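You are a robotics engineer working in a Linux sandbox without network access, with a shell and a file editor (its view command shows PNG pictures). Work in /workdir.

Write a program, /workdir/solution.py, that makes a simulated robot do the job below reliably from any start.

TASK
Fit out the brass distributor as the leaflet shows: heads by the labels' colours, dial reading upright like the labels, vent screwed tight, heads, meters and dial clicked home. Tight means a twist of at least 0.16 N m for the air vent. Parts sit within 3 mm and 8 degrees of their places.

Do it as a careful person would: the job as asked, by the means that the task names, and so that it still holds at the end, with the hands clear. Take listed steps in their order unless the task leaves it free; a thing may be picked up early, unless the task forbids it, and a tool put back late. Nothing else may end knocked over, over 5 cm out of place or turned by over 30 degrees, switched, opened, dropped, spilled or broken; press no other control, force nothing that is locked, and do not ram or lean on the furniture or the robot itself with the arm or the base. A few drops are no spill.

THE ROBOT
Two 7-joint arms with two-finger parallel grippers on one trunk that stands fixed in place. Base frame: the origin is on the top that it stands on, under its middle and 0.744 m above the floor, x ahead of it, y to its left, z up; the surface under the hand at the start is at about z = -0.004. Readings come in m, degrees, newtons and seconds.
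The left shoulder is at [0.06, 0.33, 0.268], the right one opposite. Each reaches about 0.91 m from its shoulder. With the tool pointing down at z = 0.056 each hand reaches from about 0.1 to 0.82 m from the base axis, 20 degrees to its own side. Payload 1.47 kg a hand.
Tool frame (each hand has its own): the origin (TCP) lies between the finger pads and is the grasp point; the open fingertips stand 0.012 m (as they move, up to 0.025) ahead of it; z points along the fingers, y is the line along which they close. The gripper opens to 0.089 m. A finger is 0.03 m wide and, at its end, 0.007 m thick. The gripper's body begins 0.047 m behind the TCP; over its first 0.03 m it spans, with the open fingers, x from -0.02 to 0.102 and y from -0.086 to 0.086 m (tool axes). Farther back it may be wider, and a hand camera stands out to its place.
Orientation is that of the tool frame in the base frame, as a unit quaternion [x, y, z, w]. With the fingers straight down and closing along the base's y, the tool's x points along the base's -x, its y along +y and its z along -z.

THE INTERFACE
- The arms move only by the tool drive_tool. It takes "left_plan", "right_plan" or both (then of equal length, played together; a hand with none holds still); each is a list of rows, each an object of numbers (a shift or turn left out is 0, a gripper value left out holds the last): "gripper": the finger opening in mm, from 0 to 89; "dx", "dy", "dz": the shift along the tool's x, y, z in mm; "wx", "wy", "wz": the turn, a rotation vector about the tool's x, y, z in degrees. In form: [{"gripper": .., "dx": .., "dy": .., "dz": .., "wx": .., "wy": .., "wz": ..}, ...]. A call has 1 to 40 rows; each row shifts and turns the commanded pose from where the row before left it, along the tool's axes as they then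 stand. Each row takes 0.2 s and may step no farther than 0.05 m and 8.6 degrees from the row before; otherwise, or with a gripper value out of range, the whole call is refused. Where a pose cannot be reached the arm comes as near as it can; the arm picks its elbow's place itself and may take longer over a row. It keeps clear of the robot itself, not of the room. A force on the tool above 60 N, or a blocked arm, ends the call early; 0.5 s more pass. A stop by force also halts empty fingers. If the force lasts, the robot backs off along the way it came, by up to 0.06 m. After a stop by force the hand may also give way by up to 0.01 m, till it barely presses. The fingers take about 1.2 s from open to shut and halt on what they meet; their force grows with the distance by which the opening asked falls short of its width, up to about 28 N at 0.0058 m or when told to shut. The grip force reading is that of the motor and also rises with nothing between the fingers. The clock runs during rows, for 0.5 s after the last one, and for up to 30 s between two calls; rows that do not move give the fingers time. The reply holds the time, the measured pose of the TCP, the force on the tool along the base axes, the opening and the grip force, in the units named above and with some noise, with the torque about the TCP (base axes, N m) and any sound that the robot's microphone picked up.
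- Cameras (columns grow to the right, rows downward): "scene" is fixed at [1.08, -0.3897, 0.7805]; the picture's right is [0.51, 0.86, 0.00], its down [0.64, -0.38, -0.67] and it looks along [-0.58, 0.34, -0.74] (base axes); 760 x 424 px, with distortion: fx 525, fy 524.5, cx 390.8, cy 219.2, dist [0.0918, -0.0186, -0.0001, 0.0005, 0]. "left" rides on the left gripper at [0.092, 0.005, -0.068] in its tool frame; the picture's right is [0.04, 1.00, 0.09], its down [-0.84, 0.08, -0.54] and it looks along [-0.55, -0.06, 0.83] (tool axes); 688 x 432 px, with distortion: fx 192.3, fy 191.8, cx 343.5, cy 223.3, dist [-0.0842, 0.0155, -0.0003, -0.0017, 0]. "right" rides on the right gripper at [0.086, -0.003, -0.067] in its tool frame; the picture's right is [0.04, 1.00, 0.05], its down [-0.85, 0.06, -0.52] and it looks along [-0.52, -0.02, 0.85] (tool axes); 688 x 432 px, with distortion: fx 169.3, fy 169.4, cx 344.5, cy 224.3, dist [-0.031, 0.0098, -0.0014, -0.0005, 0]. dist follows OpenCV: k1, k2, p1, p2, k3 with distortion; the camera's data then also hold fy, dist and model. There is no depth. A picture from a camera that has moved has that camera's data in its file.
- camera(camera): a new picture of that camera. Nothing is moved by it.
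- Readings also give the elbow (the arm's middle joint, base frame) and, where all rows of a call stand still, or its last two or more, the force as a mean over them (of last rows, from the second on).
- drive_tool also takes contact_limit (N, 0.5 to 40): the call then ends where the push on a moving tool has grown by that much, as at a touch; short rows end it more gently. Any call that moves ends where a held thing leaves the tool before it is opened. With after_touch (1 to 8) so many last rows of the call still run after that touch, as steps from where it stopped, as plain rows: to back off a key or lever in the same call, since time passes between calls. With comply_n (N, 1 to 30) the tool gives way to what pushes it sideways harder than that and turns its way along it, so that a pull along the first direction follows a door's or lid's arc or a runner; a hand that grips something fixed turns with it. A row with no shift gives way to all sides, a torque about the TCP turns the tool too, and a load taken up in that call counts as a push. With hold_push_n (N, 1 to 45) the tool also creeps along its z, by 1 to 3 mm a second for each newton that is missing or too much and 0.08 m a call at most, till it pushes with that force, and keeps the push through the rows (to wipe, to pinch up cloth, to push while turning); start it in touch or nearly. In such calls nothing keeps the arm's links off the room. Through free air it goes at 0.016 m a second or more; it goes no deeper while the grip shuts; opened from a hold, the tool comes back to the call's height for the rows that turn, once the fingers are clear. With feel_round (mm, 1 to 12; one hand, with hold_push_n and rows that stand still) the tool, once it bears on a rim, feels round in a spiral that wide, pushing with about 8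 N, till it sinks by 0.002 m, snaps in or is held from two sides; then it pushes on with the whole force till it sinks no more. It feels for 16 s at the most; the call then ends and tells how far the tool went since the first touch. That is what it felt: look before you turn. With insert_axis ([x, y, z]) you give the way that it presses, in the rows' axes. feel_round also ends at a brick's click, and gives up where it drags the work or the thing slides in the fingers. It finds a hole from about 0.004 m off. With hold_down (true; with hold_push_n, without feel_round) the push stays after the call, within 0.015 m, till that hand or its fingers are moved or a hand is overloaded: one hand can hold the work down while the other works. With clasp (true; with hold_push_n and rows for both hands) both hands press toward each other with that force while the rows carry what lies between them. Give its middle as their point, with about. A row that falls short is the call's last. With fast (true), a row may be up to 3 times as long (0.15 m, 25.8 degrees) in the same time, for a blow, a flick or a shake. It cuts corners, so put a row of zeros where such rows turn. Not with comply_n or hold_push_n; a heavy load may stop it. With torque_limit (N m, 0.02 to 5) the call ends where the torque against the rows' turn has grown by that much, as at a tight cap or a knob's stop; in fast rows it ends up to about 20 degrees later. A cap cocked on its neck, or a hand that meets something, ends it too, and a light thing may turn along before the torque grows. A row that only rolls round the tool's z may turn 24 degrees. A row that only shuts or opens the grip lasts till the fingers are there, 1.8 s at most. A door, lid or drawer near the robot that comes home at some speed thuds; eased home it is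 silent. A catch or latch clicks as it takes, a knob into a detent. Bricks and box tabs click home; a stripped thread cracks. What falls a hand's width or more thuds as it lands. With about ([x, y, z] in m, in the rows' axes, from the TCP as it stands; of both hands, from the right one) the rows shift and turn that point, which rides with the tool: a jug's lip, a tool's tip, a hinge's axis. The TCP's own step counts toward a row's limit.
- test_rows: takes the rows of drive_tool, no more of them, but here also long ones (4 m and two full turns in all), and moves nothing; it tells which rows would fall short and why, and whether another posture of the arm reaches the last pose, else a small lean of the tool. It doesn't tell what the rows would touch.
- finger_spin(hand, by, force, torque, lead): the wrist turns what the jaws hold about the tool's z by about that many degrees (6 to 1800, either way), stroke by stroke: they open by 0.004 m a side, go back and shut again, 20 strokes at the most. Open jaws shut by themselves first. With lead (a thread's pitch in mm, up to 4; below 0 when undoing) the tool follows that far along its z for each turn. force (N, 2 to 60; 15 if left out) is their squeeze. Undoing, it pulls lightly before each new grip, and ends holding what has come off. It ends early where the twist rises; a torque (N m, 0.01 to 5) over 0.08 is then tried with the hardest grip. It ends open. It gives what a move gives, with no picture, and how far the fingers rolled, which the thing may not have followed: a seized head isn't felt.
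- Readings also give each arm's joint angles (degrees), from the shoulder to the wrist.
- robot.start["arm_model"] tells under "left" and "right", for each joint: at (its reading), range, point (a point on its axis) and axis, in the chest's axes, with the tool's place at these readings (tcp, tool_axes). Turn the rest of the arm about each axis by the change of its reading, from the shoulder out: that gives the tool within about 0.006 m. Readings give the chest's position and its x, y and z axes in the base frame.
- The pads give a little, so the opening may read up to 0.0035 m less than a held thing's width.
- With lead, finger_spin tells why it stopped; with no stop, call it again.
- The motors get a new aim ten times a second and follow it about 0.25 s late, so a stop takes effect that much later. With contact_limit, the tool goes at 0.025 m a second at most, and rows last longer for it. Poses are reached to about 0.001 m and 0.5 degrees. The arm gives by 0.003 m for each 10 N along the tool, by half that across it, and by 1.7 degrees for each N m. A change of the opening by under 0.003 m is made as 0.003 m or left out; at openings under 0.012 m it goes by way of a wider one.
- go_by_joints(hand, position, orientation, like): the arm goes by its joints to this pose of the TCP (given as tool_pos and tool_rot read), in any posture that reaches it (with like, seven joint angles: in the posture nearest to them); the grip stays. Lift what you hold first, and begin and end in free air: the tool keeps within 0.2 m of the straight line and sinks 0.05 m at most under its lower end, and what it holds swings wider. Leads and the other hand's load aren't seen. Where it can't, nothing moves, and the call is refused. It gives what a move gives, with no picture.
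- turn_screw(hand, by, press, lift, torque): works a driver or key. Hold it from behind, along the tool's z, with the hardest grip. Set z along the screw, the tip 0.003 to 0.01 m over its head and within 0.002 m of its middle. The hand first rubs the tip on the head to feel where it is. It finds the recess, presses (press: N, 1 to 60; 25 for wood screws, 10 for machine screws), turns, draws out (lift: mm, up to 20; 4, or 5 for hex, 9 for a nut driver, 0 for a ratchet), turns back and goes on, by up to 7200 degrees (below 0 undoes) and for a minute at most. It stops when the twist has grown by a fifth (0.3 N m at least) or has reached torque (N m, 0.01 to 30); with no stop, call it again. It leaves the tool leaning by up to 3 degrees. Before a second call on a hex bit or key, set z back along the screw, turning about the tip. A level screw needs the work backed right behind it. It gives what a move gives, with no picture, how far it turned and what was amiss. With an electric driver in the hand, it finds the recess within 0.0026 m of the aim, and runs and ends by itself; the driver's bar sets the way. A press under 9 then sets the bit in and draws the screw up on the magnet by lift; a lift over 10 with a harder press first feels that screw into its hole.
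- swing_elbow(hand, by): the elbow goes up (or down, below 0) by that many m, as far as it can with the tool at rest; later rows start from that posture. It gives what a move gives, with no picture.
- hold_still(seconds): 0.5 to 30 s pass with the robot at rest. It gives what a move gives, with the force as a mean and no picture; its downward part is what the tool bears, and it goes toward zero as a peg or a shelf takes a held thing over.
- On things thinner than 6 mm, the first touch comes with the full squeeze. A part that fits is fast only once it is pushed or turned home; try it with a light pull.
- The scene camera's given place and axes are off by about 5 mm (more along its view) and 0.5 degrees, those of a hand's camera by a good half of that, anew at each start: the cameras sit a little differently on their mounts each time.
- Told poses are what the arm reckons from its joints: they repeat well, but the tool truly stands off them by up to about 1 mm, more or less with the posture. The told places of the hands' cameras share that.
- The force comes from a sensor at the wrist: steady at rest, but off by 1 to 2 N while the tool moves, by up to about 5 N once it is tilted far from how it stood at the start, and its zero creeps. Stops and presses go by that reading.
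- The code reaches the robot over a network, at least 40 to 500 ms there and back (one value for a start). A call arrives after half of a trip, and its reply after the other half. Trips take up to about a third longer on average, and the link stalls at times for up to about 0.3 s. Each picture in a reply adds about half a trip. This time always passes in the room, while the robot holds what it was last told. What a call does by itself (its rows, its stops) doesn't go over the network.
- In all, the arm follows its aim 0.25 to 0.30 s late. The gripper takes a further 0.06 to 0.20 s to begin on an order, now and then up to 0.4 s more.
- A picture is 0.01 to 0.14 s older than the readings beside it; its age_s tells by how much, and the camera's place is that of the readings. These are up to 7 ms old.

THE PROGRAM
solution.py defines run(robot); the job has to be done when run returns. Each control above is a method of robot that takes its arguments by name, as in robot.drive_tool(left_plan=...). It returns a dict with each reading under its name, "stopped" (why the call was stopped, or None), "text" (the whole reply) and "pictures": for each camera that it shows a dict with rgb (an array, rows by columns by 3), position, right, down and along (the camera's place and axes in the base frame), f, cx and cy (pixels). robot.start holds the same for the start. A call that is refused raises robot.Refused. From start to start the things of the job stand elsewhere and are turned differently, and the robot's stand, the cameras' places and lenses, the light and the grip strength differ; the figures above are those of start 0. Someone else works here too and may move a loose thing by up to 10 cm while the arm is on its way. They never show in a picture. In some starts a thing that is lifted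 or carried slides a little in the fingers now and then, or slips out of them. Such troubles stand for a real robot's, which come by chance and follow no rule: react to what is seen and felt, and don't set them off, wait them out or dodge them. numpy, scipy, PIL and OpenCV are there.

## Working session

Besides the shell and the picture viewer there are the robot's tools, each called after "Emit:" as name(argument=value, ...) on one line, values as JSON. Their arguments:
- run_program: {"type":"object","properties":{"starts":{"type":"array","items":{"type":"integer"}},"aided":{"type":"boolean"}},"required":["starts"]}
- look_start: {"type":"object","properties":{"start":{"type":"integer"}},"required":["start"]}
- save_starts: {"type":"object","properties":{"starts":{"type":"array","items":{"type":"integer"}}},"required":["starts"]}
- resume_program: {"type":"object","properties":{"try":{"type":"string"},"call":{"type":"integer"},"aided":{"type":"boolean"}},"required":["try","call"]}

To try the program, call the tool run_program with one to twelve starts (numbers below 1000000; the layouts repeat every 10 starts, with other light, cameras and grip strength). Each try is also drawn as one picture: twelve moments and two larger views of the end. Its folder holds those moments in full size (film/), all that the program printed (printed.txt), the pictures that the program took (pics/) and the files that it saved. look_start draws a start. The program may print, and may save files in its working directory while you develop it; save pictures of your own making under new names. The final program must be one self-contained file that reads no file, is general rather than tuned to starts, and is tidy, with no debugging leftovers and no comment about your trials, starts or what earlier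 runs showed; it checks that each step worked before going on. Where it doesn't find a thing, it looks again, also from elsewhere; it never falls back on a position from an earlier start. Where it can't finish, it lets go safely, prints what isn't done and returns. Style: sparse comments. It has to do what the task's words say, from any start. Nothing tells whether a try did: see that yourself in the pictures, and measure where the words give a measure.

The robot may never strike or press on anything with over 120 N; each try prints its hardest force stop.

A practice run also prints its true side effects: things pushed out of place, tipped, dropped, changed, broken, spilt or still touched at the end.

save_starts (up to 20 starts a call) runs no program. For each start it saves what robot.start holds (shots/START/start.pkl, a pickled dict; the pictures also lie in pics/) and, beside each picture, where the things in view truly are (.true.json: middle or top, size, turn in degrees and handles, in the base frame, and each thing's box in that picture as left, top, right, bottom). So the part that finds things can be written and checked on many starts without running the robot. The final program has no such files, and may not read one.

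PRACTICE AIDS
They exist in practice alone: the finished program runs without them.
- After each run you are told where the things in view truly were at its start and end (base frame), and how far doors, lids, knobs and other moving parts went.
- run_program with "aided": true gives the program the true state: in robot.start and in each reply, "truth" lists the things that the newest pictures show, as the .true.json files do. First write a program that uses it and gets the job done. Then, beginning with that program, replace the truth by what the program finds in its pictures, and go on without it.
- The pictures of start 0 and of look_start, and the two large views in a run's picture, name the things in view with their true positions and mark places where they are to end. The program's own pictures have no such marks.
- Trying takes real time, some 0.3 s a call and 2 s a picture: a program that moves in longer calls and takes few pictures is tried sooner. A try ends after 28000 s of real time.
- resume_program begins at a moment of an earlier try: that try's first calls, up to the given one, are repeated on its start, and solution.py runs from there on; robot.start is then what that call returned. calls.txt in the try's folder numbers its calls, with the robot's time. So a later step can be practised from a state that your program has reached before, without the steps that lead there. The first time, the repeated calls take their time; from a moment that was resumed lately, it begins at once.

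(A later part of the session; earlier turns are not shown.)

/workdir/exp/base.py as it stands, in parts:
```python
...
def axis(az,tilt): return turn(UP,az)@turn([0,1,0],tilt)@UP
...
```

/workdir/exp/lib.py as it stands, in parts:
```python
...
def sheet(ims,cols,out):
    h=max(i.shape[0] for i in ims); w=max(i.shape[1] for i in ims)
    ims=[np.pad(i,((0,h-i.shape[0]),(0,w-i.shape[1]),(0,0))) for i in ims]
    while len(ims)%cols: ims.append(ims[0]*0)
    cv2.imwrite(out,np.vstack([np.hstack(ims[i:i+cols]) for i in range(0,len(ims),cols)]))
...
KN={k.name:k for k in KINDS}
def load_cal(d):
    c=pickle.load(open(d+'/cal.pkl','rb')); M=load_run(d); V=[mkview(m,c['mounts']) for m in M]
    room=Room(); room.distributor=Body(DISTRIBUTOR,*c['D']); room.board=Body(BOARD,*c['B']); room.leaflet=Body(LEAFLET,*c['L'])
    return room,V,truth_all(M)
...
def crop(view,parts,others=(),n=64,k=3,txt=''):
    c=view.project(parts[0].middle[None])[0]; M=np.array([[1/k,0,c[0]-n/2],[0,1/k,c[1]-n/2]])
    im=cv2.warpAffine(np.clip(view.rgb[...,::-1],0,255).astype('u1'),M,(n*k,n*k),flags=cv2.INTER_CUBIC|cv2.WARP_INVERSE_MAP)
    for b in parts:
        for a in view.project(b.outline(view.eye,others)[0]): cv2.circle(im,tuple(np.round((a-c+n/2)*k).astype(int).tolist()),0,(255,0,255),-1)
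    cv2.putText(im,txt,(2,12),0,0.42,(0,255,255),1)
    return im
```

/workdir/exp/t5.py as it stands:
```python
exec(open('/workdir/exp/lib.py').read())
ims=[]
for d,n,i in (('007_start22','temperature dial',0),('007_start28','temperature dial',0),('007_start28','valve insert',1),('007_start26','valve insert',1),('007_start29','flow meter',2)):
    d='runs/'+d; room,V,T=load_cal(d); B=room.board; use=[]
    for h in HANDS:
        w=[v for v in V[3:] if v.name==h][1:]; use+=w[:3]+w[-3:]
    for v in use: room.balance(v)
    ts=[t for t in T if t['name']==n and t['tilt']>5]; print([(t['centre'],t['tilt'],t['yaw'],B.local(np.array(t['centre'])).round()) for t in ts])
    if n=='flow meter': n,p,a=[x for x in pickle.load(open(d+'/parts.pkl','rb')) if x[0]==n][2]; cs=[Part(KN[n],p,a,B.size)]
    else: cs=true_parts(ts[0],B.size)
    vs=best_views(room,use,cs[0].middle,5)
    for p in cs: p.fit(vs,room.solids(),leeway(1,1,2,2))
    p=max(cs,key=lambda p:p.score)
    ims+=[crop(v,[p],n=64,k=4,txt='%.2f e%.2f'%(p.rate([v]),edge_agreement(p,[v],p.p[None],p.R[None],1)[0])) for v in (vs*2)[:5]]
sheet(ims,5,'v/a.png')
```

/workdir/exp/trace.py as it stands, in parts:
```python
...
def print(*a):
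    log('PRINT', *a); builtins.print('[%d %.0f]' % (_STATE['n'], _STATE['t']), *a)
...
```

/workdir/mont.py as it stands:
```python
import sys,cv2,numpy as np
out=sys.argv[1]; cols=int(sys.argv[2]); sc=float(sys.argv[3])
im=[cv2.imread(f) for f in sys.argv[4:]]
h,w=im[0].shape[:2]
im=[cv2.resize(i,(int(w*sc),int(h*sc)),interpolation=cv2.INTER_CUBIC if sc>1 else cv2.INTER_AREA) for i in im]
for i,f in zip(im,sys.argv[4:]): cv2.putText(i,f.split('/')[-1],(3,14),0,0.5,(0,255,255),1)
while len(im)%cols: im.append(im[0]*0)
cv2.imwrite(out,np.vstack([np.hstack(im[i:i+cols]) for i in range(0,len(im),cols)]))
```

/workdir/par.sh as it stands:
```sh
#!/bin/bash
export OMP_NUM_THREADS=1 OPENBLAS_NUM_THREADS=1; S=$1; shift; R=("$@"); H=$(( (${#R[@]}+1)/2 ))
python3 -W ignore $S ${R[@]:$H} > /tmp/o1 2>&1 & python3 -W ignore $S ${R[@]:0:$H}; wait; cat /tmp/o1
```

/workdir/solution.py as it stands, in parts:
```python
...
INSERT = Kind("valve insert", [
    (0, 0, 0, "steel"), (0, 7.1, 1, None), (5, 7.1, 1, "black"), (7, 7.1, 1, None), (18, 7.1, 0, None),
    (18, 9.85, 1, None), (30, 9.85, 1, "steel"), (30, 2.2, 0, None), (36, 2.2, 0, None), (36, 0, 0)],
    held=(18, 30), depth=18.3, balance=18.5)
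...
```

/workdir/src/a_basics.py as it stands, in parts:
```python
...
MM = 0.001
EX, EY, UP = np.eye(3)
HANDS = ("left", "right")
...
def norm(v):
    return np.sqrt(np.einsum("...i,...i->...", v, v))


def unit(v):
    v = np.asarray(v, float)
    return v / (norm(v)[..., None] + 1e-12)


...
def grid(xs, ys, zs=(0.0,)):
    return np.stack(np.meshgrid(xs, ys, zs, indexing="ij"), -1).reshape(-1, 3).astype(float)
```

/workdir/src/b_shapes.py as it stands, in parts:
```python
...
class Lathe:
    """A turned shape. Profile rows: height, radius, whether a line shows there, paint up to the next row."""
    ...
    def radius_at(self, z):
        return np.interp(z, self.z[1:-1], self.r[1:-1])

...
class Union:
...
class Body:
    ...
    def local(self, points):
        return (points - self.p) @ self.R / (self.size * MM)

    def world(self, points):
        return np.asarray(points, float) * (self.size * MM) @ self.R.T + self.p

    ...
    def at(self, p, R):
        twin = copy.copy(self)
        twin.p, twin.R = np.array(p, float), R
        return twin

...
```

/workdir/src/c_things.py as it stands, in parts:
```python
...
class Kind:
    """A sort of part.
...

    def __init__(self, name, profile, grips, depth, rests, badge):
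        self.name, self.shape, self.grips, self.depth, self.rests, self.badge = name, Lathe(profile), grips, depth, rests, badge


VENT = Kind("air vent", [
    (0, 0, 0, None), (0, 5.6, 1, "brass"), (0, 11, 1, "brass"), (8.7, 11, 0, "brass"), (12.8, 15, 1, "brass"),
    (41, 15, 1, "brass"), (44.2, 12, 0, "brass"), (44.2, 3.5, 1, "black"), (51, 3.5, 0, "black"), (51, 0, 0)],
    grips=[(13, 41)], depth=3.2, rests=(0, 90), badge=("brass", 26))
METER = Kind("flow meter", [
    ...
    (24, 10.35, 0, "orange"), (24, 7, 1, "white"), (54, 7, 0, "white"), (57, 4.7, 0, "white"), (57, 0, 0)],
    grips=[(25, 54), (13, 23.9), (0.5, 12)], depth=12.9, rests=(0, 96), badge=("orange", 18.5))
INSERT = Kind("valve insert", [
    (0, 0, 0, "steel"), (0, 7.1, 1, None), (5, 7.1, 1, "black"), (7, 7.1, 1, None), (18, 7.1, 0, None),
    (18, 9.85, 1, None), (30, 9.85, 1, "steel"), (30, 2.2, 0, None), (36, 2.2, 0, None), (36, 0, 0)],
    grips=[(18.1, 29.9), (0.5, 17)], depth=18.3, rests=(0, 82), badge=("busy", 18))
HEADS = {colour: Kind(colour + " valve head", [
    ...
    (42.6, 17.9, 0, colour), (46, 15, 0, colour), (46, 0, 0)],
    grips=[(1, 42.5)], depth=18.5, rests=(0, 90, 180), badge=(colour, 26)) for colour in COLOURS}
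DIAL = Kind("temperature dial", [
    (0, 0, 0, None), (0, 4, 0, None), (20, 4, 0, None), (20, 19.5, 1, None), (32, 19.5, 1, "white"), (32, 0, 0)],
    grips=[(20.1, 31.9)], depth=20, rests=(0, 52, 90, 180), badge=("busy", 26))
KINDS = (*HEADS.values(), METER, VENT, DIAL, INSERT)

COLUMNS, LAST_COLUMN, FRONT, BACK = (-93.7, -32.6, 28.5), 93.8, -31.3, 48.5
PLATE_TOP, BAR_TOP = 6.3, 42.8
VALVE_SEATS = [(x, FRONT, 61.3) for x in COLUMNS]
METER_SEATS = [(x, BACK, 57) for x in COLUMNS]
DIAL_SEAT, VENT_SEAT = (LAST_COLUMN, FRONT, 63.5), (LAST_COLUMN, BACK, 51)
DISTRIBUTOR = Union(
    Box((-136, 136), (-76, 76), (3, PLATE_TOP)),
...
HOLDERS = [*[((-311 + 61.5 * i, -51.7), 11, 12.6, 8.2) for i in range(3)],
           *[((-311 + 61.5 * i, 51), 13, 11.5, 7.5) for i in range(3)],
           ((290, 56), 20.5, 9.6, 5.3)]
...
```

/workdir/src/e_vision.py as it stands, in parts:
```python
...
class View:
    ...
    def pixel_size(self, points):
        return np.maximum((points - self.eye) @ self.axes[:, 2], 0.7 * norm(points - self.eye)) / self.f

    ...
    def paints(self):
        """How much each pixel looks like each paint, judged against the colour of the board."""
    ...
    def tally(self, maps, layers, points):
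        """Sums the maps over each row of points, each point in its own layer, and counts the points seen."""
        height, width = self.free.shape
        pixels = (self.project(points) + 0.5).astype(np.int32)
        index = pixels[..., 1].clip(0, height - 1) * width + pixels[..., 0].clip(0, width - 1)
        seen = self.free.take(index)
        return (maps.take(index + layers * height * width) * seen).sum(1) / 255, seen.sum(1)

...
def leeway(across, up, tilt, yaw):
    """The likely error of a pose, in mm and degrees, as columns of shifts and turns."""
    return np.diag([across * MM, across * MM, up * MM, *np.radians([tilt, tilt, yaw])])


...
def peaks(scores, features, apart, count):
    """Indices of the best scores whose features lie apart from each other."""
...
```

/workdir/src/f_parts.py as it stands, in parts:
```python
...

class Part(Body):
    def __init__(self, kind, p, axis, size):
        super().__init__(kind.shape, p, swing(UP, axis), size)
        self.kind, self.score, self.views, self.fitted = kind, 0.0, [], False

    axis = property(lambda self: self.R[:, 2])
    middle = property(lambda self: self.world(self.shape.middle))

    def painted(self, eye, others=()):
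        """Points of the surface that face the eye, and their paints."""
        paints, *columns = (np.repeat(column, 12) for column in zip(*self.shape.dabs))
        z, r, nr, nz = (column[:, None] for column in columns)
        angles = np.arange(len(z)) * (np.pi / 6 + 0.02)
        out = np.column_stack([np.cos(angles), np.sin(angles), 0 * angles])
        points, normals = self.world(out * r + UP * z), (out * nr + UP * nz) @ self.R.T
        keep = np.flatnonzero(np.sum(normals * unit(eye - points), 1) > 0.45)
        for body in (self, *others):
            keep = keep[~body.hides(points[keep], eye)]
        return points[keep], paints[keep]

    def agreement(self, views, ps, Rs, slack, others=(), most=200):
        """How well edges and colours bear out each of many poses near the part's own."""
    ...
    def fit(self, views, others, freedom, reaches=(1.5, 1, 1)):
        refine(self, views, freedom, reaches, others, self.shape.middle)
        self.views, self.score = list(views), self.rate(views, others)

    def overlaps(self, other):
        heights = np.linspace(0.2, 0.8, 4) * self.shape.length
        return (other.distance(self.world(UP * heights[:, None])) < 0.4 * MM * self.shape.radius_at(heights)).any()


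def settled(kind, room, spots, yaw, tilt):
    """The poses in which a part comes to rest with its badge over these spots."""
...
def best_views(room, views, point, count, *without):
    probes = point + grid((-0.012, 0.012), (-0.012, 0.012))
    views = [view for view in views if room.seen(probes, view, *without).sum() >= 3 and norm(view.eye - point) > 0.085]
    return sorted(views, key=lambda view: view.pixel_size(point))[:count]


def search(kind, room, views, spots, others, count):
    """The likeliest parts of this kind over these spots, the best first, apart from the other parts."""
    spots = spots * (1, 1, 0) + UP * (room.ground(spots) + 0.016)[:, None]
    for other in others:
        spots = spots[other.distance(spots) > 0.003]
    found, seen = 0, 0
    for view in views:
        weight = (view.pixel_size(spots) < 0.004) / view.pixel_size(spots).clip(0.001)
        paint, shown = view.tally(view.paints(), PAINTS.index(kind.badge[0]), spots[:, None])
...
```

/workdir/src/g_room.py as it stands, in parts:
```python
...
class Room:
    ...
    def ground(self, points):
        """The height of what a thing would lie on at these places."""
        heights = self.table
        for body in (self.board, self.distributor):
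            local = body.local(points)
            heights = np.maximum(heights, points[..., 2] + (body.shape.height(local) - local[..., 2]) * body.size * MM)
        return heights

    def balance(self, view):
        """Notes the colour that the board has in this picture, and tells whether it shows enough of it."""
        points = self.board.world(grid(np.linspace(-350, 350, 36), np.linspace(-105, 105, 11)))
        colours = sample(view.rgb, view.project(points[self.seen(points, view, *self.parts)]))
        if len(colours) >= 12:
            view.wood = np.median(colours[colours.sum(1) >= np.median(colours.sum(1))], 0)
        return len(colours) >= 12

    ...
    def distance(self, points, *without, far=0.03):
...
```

View /workdir/start0/pics/000_scene.png

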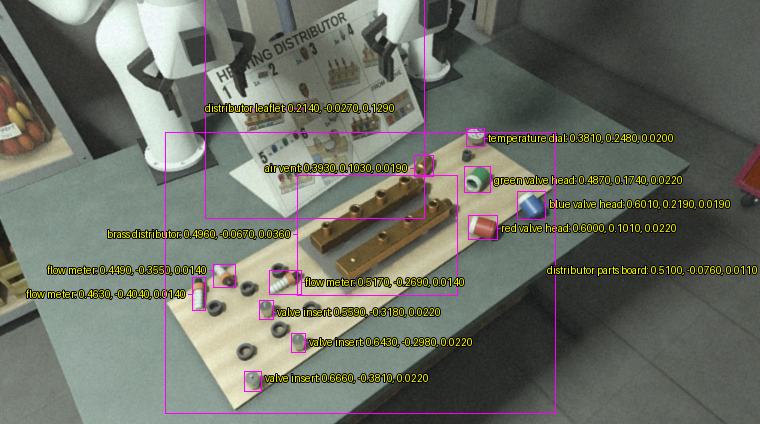

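```bash
cd /workdir && export OMP_NUM_THREADS=1 OPENBLAS_NUM_THREADS=1 && sed -i "s/('007_start22','temperature dial',0),/('007_start8','temperature dial',0),/" exp/t5.py && python3 -W ignore exp/t5.py; python3 - <<'E'
import cv2,glob,numpy as np,json
ims=[]
for s in range(20):
    f=f'shots/{s}/pics/000_scene.png'
    im=cv2.imread(f)
    if im is None: continue
    T=json.load(open(f'shots/{s}/pics/000_scene.true.json'))['things']
    if s<10: print(s,' | '.join('%s %d'%(t['name'].split()[0][:4],t.get('tilt',-1)) for t in T if 'distrib' not in t['name']))
    t=[t for t in T if 'leaflet' in t['name']][0]
    l,tp,r,b=t['box']; ims.append(cv2.resize(im[max(tp,0):b,max(l,0):r],(330,300),interpolation=cv2.INTER_CUBIC))
ims=ims[:15]
cv2.imwrite('v/b.png',np.vstack([np.hstack(ims[i:i+5]) for i in range(0,15,5)]))
E
```

```text
[([0.291, 0.374, 0.014], 52, 84.0, array([298.,  85.,  13.]))]
[([0.285, 0.375, 0.014], 52, 83.0, array([303.,  90.,  13.]))]
[([0.67, -0.203, 0.002], 82, -74.0, array([-348., -142.,    1.]))]
[([0.583, -0.311, 0.002], 82, 1.0, array([-393.,  -69.,    1.]))]
[([0.42, -0.324, 0.016], 96, 46.0, array([-209.,   79.,    9.])), ([0.417, -0.364, 0.016], 96, -68.0, array([-248.,   83.,    9.])), ([0.438, -0.467, 0.016], 96, 170.0, array([-347.,   65.,    9.]))]
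0 valv 0 | valv 0 | valv 0 | red 92 | flow 96 | gree 90 | flow 98 | blue 108 | flow 96 | air 90 | temp 0
1 valv 0 | valv 0 | valv 0 | red 90 | flow 96 | gree 180 | flow 96 | blue 90 | flow 96 | air 90 | temp 0
2 valv 0 | valv 0 | valv 0 | red 72 | flow 96 | gree 90 | flow 0 | blue 90 | flow 96 | air 90 | temp 0
3 valv 82 | valv 0 | valv 0 | red 90 | flow 96 | gree 90 | flow 96 | blue 90 | flow 96 | air 90 | temp 0
4 valv 0 | valv 0 | valv 0 | red 90 | flow 96 | gree 90 | flow 96 | blue 90 | flow 96 | air 0 | temp 0
5 valv 0 | valv 0 | valv 0 | red 90 | flow 96 | gree 90 | flow 96 | blue 180 | flow 96 | air 90 | temp 0
6 valv 82 | valv 0 | valv 0 | red 90 | flow 0 | gree 90 | flow 96 | blue 0 | flow 96 | air 90 | temp 0
7 valv 0 | valv 0 | valv 0 | red 90 | flow 96 | gree 90 | flow 96 | blue 90 | flow 96 | air 90 | temp 0
8 valv 0 | valv 82 | valv 0 | red 90 | flow 96 | gree 0 | flow 96 | blue 88 | flow 96 | air 90 | temp 52
9 valv 0 | valv 0 | valv 0 | red 90 | flow 96 | gree 90 | flow 96 | blue 90 | flow 96 | air 90 | temp 0[ WARN:0@0.107] global loadsave.cpp:275 findDecoder imread_('shots/11/pics/000_scene.png'): can't open/read file: check file path/integrity
```

View /workdir/v/a.png

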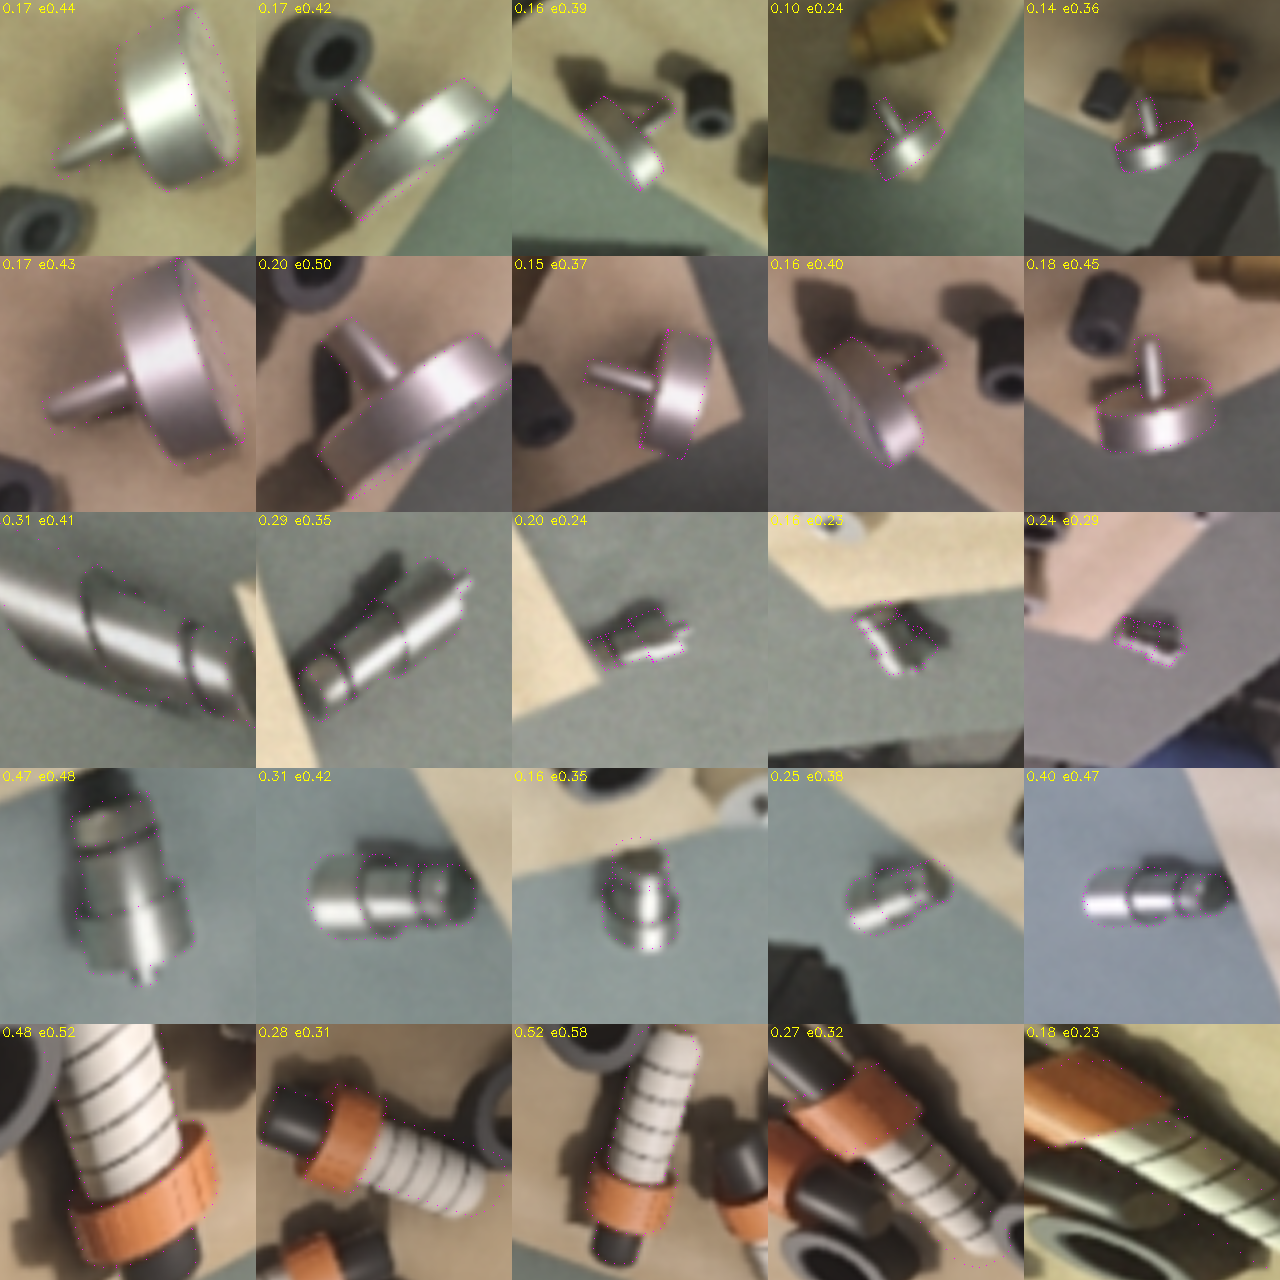

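View /workdir/v/b.png

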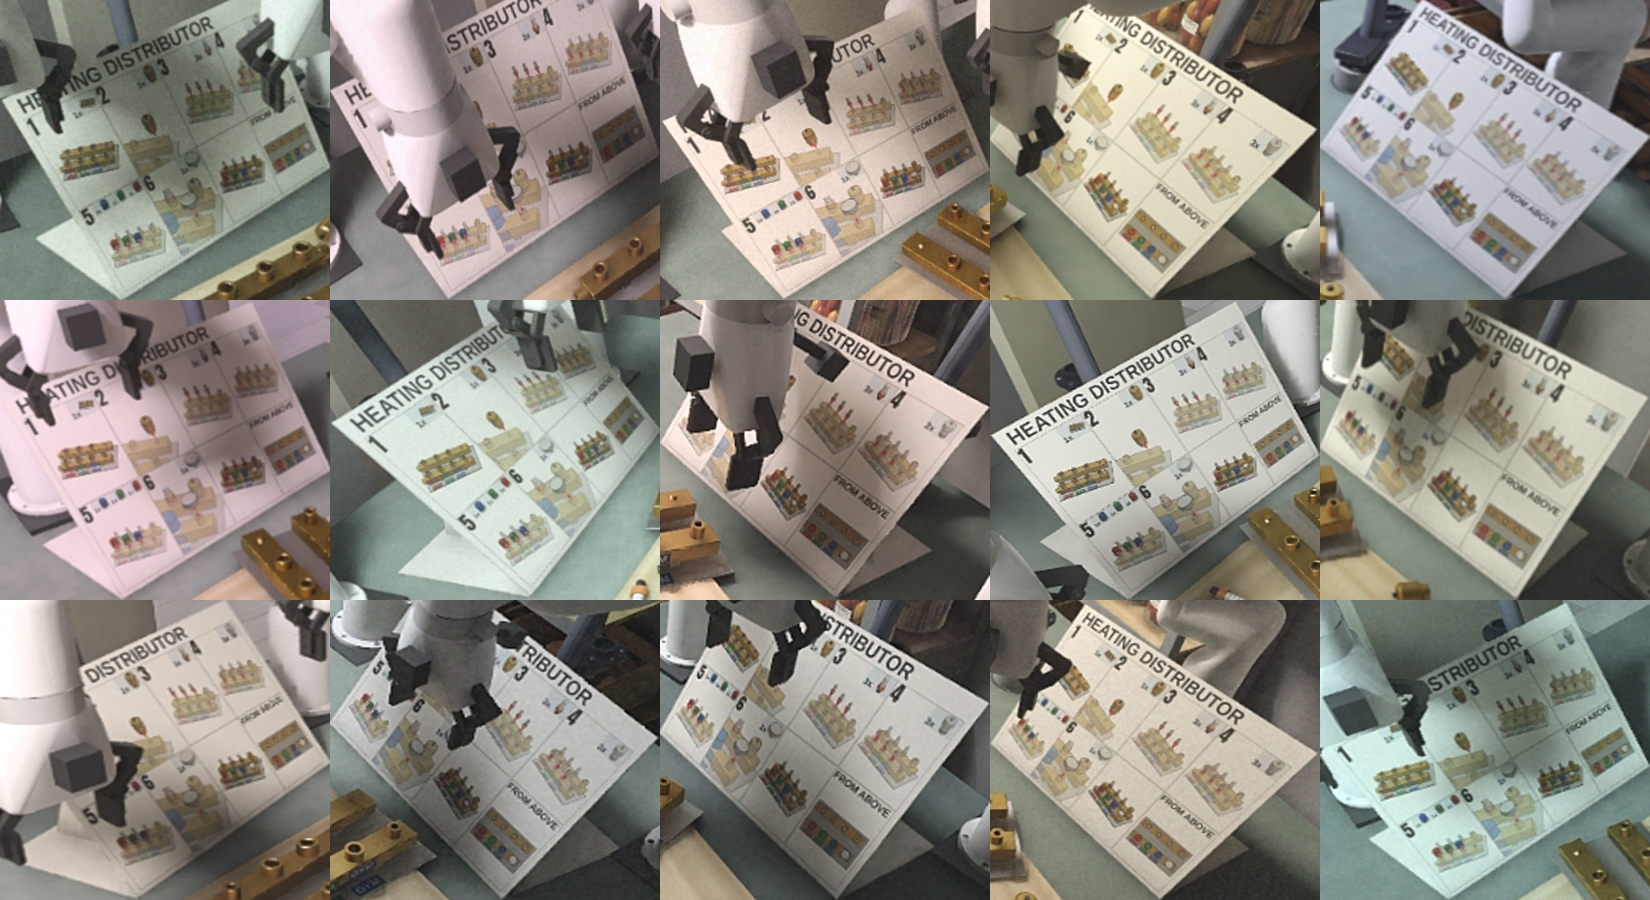

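```bash
cd /workdir && cat > exp/t6.py <<'E'
exec(open('/workdir/exp/lib.py').read())
ims=[]
for d in sys.argv[1:]:
    room,V,T=load_cal(d); B=room.board; use=[]
    for h in HANDS:
        w=[v for v in V[3:] if v.name==h][1:]; use+=w[:3]+w[-3:]
    for v in use: room.balance(v)
    spots=B.world(grid(np.arange(-490,490,4),np.arange(-250,250,4)))
    room.parts=[Part(KN[n],p,a,B.size) for n,p,a in pickle.load(open(d+'/parts.pkl','rb')) if n!='valve insert']
    F=search(INSERT,room,use,spots,room.parts,3); k=0
    for p in F:
        e=min(norm(p.middle-t['centre']) for t in T if t['name']==INSERT.name)*1000
        if e>5 and k<3 and p.views:
            k+=1; ims+=[crop(v,[p],n=64,k=3,txt=d[-2:]+' %.2f %s'%(p.score,B.local(p.middle).round().astype(int))) for v in (p.views*2)[:2]]
sheet(ims,6,'v/t6_%s.png'%sys.argv[1][-1])
E
time ./par.sh exp/t6.py runs/007_start{21,23,25,26,28,29} && python3 mont.py v/a.png 1 1 v/t6_1.png v/t6_6.png
```

```text
real	0m54.966s
user	1m47.556s
sys	0m0.835s
```

View /workdir/v/a.png

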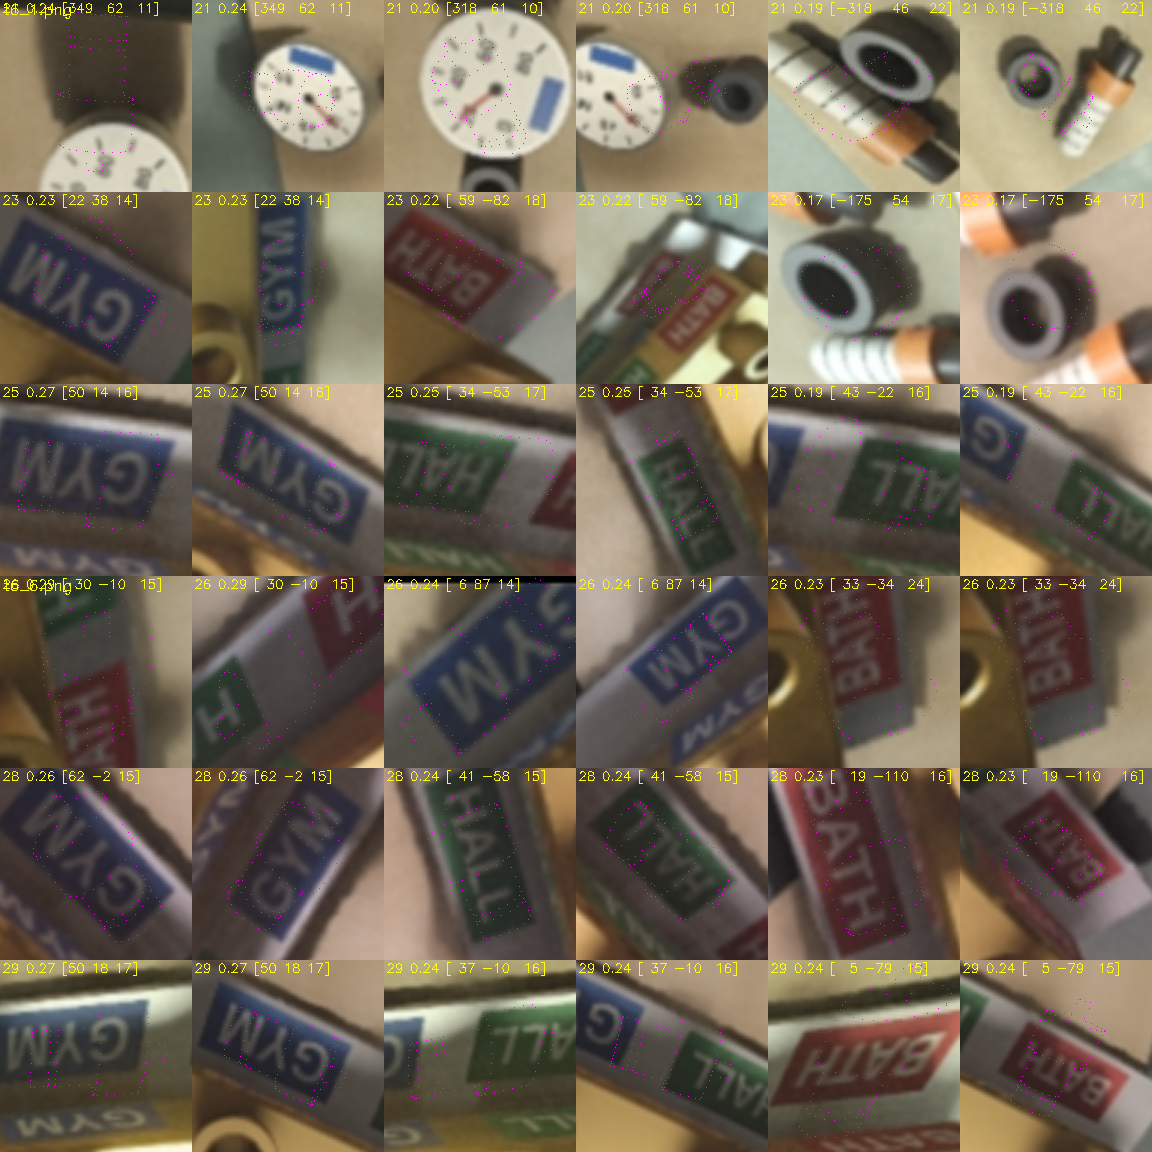

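```bash
cd /workdir && python3 - <<'E'
import re
p='src/c_things.py'; s=open(p).read()
s=s.replace('''    (0, 0, 0, "steel"), (0, 7.1, 1, None), (5, 7.1, 1, "black"), (7, 7.1, 1, None), (18, 7.1, 0, None),
    (18, 9.85, 1, None), (30, 9.85, 1, "steel")''','''    (0, 0, 0, "steel"), (0, 7.1, 1, "steel"), (5, 7.1, 1, None), (6.6, 7.1, 1, "steel"), (18, 7.1, 0, None),
    (18, 9.85, 1, "steel"), (30, 9.85, 1, "steel")''')
s=s.replace('(20, 19.5, 1, None), (32, 19.5, 1, "white")','(20, 19.5, 1, "steel"), (32, 19.5, 1, "white")')
open(p,'w').write(s)
p='src/f_parts.py'; s=open(p).read()
s=s.replace('''        keep = np.flatnonzero(np.sum(normals * unit(eye - points), 1) > 0.45)
''','''        rays = unit(eye - points)
        facing_eye = np.sum(normals * rays, 1)
        mirrors_ground = (paints == "steel") & (2 * facing_eye * normals[:, 2] - rays[:, 2] < 0.1)
        keep = np.flatnonzero((facing_eye > 0.45) & ~mirrors_ground)
''')
i=s.index('def search(')
s=s[:i]+'''def proposals(kind, room, views, spots, tilt, count):
    """Parts at rest over these spots, in the poses that the pictures bear out best."""
    cells, cell_of = np.unique(np.floor(spots[:, :2] / 0.05), axis=0, return_inverse=True)
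    poses = []
    for group in (spots[cell_of.ravel() == k] for k in range(len(cells))):
        near = best_views(room, views, group.mean(0), 4, *room.parts)
        if len(near) < 2:
            continue
        central = norm(group - group.mean(0)).argmin()
        for yaw in range(0, 360, 15) if 0 < tilt < 180 else (0,):
            ps, Rs = settled(kind, room, group, yaw, tilt)
            model = Part(kind, ps[central], UP, room.board.size).at(ps[central], Rs[central])
            scores = model.agreement(near, ps, Rs, 2.5, most=48) * room.plainness(group)
            poses += [(scores[i], ps[i], Rs[i, :, 2]) for i in peaks(scores, ps, 0.01, 2)]
    if not poses:
        return []
    scores, ps, axes = (np.array(column) for column in zip(*poses))
    ends = np.hstack([ps, ps + axes * kind.shape.length * MM])
    return [Part(kind, ps[i], axes[i], room.board.size) for i in peaks(scores, ends, 0.014, count)]


def search(kind, room, views, spots, others, count):
    """The likeliest parts of this kind over these spots, the best first, apart from the other parts."""
    parts = [Part(kind, foot, UP, room.board.size) for foot in room.sockets(kind) if norm((spots - foot)[:, :2]).min() < 0.01]
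    spots = spots * (1, 1, 0) + UP * (room.ground(spots) + 0.016)[:, None]
    for other in others:
        spots = spots[other.distance(spots) > 0.003]
    found, seen = 0, 0
    for view in views:
        weight = (view.pixel_size(spots) < 0.004) / view.pixel_size(spots).clip(0.001)
        paint, shown = view.tally(view.paints(), PAINTS.index(kind.badge[0]), spots[:, None])
        found, seen = found + weight * paint, seen + weight * shown
    spots = spots[found > 0.3 * seen + 30]
    for tilt in kind.rests:
        parts += proposals(kind, room, views, spots, tilt, 4 + 5 * count)
        for part in parts:
            if not part.views:
                part.settle_in(room, views, others)
        chosen = []
        for part in sorted(parts, key=lambda part: -part.score):
            if not any(part.overlaps(other) for other in (*others, *chosen)):
                chosen.append(part)
        if kind.badge[0] == "busy" and sum(part.score > SURE for part in chosen) >= count:
            break
    return chosen
'''
s=s.replace('''    def overlaps(self, other):''','''    def settle_in(self, room, views, others):
        """Fits the part, from a rough pose, to those pictures that show it best."""
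        near = best_views(room, views, self.middle, 5, *room.parts)
        if near:
            freedom = leeway(3, 1.5, 5 if abs(self.axis[2]) < 0.99 else 1, 10)
            self.fit(near, [room.board, room.distributor, *others], freedom, (2.5, 2, 1.5, 1, 1))
            self.score *= room.plainness(self.middle[None])[0]

    def overlaps(self, other):''')
s=s.replace('''class Part(Body):''','''SURE, LIKELY = 0.38, 0.26


class Part(Body):''')
open(p,'w').write(s)
p='src/g_room.py'; s=open(p).read()
s=s.replace('''    def balance(self, view):''','''    def sockets(self, kind):
        """Where the foot of such a part lies when it stands in a holder or on a seat."""
        stem = kind.shape.radius_at(1)
        feet = [self.board.world((*at, max(height - kind.depth, 1))) for at, height, _, bore in HOLDERS if stem < bore]
        return feet + [self.distributor.world(np.subtract(seat, UP * kind.depth)) for seat in kind.seats]

    def plainness(self, points):
        """The weight of what is seen at these places: the labels' lettering can pass for a part."""
        x, y, z = self.distributor.local(points).T
        return np.where((np.abs(x) < 145) & (np.abs(y) < 88) & (z < BAR_TOP), 0.75, 1.0)

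    def balance(self, view):''')
open(p,'w').write(s)
p='src/c_things.py'; s=open(p).read()
a=s.index('COLUMNS, LAST_COLUMN'); b=s.index('DISTRIBUTOR = Union(')
seats=s[a:b]; s=s[:a]+s[b:]
s=s.replace('VENT = Kind(',seats+'\nVENT = Kind(',1)
s=s.replace('grips, depth, rests, badge):\n        self.name, self.shape, self.grips, self.depth, self.rests, self.badge = name, Lathe(profile), grips, depth, rests, badge',
 'grips, seats, depth, rests, badge):\n        self.name, self.shape, self.grips = name, Lathe(profile), grips\n        self.seats, self.depth, self.rests, self.badge = seats, depth, rests, badge')
s=s.replace('depth=3.2,','seats=[VENT_SEAT], depth=3.2,').replace('depth=12.9,','seats=METER_SEATS, depth=12.9,').replace('depth=18.3,','seats=VALVE_SEATS, depth=18.3,').replace('depth=18.5,','seats=VALVE_SEATS, depth=18.5,').replace('depth=20,','seats=[DIAL_SEAT], depth=20,')
open(p,'w').write(s)
E
grep -h -i -E "spin|rolled" runs/00[345]*/printed.txt | cut -c1-420 | head -8; cat exp/e3.py; time ./par.sh exp/t4.py runs/006_start{4,7} runs/007_start{21,22,23,25,26,28,29,8}
```

```text
finger_spin {'by': 360, 'force': 20, 'torque': 0.2, 'lead': 1.5} 54.6 left [0.4055, 0.0852, 0.1081] F [0.1, 0.3, 0.1] T [-0.04, 0.02, 0.0] gap 0.0477 0.0 q [  20    2   15  137   -1   41 -146] {'fingers rolled': 360.0, 'strokes': 3} rt 25.2
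finger_spin {'by': 360, 'force': 20, 'torque': 0.2, 'lead': 1.5} 83.5 left [0.4044, 0.0854, 0.1059] F [-0.4, -0.3, -0.2] T [0.05, -0.06, -0.01] gap 0.0477 0.1 q [  18    2   17  137   -1   42 -146] {'fingers rolled': 360.0, 'strokes': 3} rt 30.8
finger_spin {'by': 1200, 'force': 20, 'torque': 0.22, 'lead': 1.5} 141.5 left [0.4045, 0.0853, 0.1034] F [-0.3, -0.4, 0.2] T [0.06, -0.04, 0.0] gap 0.0467 0.1 q [ 20   2  16 137  -1  40   6] {'stopped': 'the twist at the wrist rose to the torque asked for', 'fingers rolled': 553.0, 'strokes': 6} rt 60.0
def run(robot):
    b=Bot(robot)
    def sock(x,y,z):
        b.cam('scene'); d=b.things('brass')[0]; s=d['size'][0]/0.273
        return np.array(d['centre'])+turn(UP,d['yaw'])@np.array([x,y,z-31.8])/1000*s
    def vertical(h,t,s,name,F,grab,g,yaw=0,dyaw=0):
        c=np.array(t['centre']); L=t['size'][2]
        R=down(yaw); p,R=pick(b,h,c+UP*(L/2-grab),R,g); fl=R.T@(c-UP*L/2-p); R=down(yaw+dyaw)
        s=sock(*s); print('SOCK',name,s)
        b.go(h,s+UP*0.08-R@fl,R); b.move(h,s+UP*0.024-R@fl,R,still=2); show(b,name,h)
        b.move(h,s-UP*0.022-R@fl,R,step=0.003,contact_limit=3); print('depth',(s-b.pose(h)[0]-R@fl))
        b.call('drive_tool',**{h+'_plan':[{'dx':0}]*3},hold_push_n=6,feel_round=3); print('depth',(s-b.pose(h)[0]-R@fl)); show(b,name,h)
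        return s,L
    def push(h,top,F,name):
        b.grip(h,0); R=down(0)
        b.go(h,top+UP*0.07,R); b.move(h,top+UP*0.03,R,still=2)
        b.move(h,top+UP*0.0,R,step=0.002,contact_limit=3)
        for f in F: b.call('drive_tool',**{h+'_plan':[{'dx':0}]*4},hold_push_n=f,comply_n=2)
        print(b.pose(h)[1][:,2])
        b.move(h,b.pose(h)[0]+UP*0.07); show(b,name,h)
    def letgo(h,g,name):
        b.grip(h,g); b.move(h,b.pose(h)[0]+UP*0.08); show(b,name,h)
        t=max(b.things(name),key=lambda t:t['centre'][2]); return np.array(t['centre'])+UP*t['size'][2]/2
    up=lambda n:[t for t in robot.start['truth'] if n in t['name'] and t['tilt']==0]
    F=(6,10,15,20,28,36,44)
    b.go('right',[0.45,-0.45,0.25],down(0)); b.go('left',[0.55,0.4,0.3],down(0))
    if up('vent'):
        h='left'; s,L=vertical(h,up('vent')[0],(93.8,48.5,51),'vent',F,0.028,50)
        for i in range(2):
            b.call('finger_spin',hand=h,by=360,force=20,torque=0.2,lead=1.5); show(b,'vent',h); show(b,'brass')
        b.call('finger_spin',hand=h,by=1200,force=20,torque=0.22,lead=1.5); show(b,'vent',h); show(b,'brass')
        b.grip(h,0); b.call('hold_still',seconds=0.5)
        for i in range(4): b.call('drive_tool',left_plan=[{'wz':1}]*3+[{'dx':0}]*2,torque_limit=0.25); show(b,'vent',h); show(b,'brass')
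        letgo(h,50,'vent')
    else:
        h='right'; vertical(h,up('meter')[0],(28.5,48.5,57),'meter',F,0.028,34,90); push(h,letgo(h,32,'meter'),F,'meter')
        vertical(h,up('insert')[0],(28.5,-31.3,61.3),'insert',F,0.016,36); push(h,letgo(h,34,'insert'),F[:3],'insert')
        b.go('right',[0.45,-0.45,0.25],down(0))
        h='left'; vertical(h,up('blue')[0],(28.5,-31.3,61.3),'blue',F,0.025,56); push(h,letgo(h,54,'blue'),F,'blue')
        t=up('dial')[0]; vertical(h,t,(93.8,-31.3,63.5),'dial',F,0.016,60,20,-167-t['yaw']); push(h,letgo(h,56,'dial'),F,'dial')
    b.go('left',[0.55,0.4,0.3],down(0)); b.cam('scene')
    b.save()
rt4 red 3s 0.73/0.07 | gree 2s 0.71/0.06 | blue 2s 0.75/0.06 | flow 4s 0.51 0.50 0.43/0.12 | air 7s 0.64/0.15 | temp 2s 0.58/0.17 | valv 2s 0.52 0.51 0.48/0.21
rt7 red 3s 0.67/0.07 | gree 2s 0.69/0.07 | blue 2s 0.75/0.10 | flow 5s 0.57 0.54 0.47/0.18 | air 5s 0.60/0.19 | temp 2s 0.61/0.14 | valv 2s 0.58 0.49 0.46/0.20
t21 red 3s 0.66/0.10 | gree 2s 0.70/0.10 | blue 2s 0.68/0.07 | flow 4s 0.54 0.51 0.48/0.18 | air 4s 0.65/0.14 | temp 2s 0.63/0.13 | valv 2s 0.55 0.52 0.50/0.15
t22 red 2s 0.66/0.17 | gree 1s 0.57/0.05 | blue 2s 0.56/0.08 | flow 5s 0.57 0.51 0.50/0.16 | air 5s 0.55/0.16 | temp 1s 0.60/0.16 | valv 18s 0.43 0.39 0.37/0.23
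t23 red 3s 0.66/0.09 | gree 1s 0.61/0.06 | blue 2s 0.76/0.08 | flow 5s 0.50 0.48 0.47/0.12 | air 6s 0.65/0.16 | temp 2s 0.62/0.17 | valv 21s 0.50 0.47 0.36/0.17
t25 red 3s 0.56/0.10 | gree 1s 0.64/0.05 | blue 1s 0.64/0.04 | flow 5s 0.52 0.49 0.45/0.14 | air 6s 0.56/0.15 | temp 1s 0.56/0.14 | valv 2s 0.50 0.45 0.43/0.15
t26 red 4s 0.67/0.20 | gree 1s 0.70/0.07 | blue 2s 0.70/0.09 | flow 4s 0.64 0.55 0.42/0.16 | air 6s 0.61/0.16 | temp 2s 0.56/0.12 | valv 19s 0.48 0.46 0.41/0.15
t28 red 3s 0.69/0.09 | gree 2s 0.53/0.12 | blue 2s 0.64/0.08 | flow 5s 0.55 0.51 0.47/0.13 | air 5s 0.57/0.15 | temp 17s 0.43/0.29 | valv 21s 0.54 0.48 0.33/0.23
t29 red 3s 0.68/0.09 | gree 1s 0.71/0.12 | blue 2s 0.67/0.10 | flow 4s 0.49 0.49 0.32!!(4,-13)/0.17 | air 6s 0.58/0.13 | temp 1s 0.50/0.09 | valv 2s 0.47 0.45 0.43/0.21
rt8 red 3s 0.72/0.09 | gree 2s 0.59/0.08 | blue 2s 0.54!!(1,-5)/0.10 | flow 4s 0.57 0.51 0.51/0.13 | air 5s 0.60/0.13 | temp 32s 0.38/0.32 | valv 20s 0.52 0.44 0.40/0.25
real	3m20.208s
user	5m32.712s
sys	0m0.978s
```

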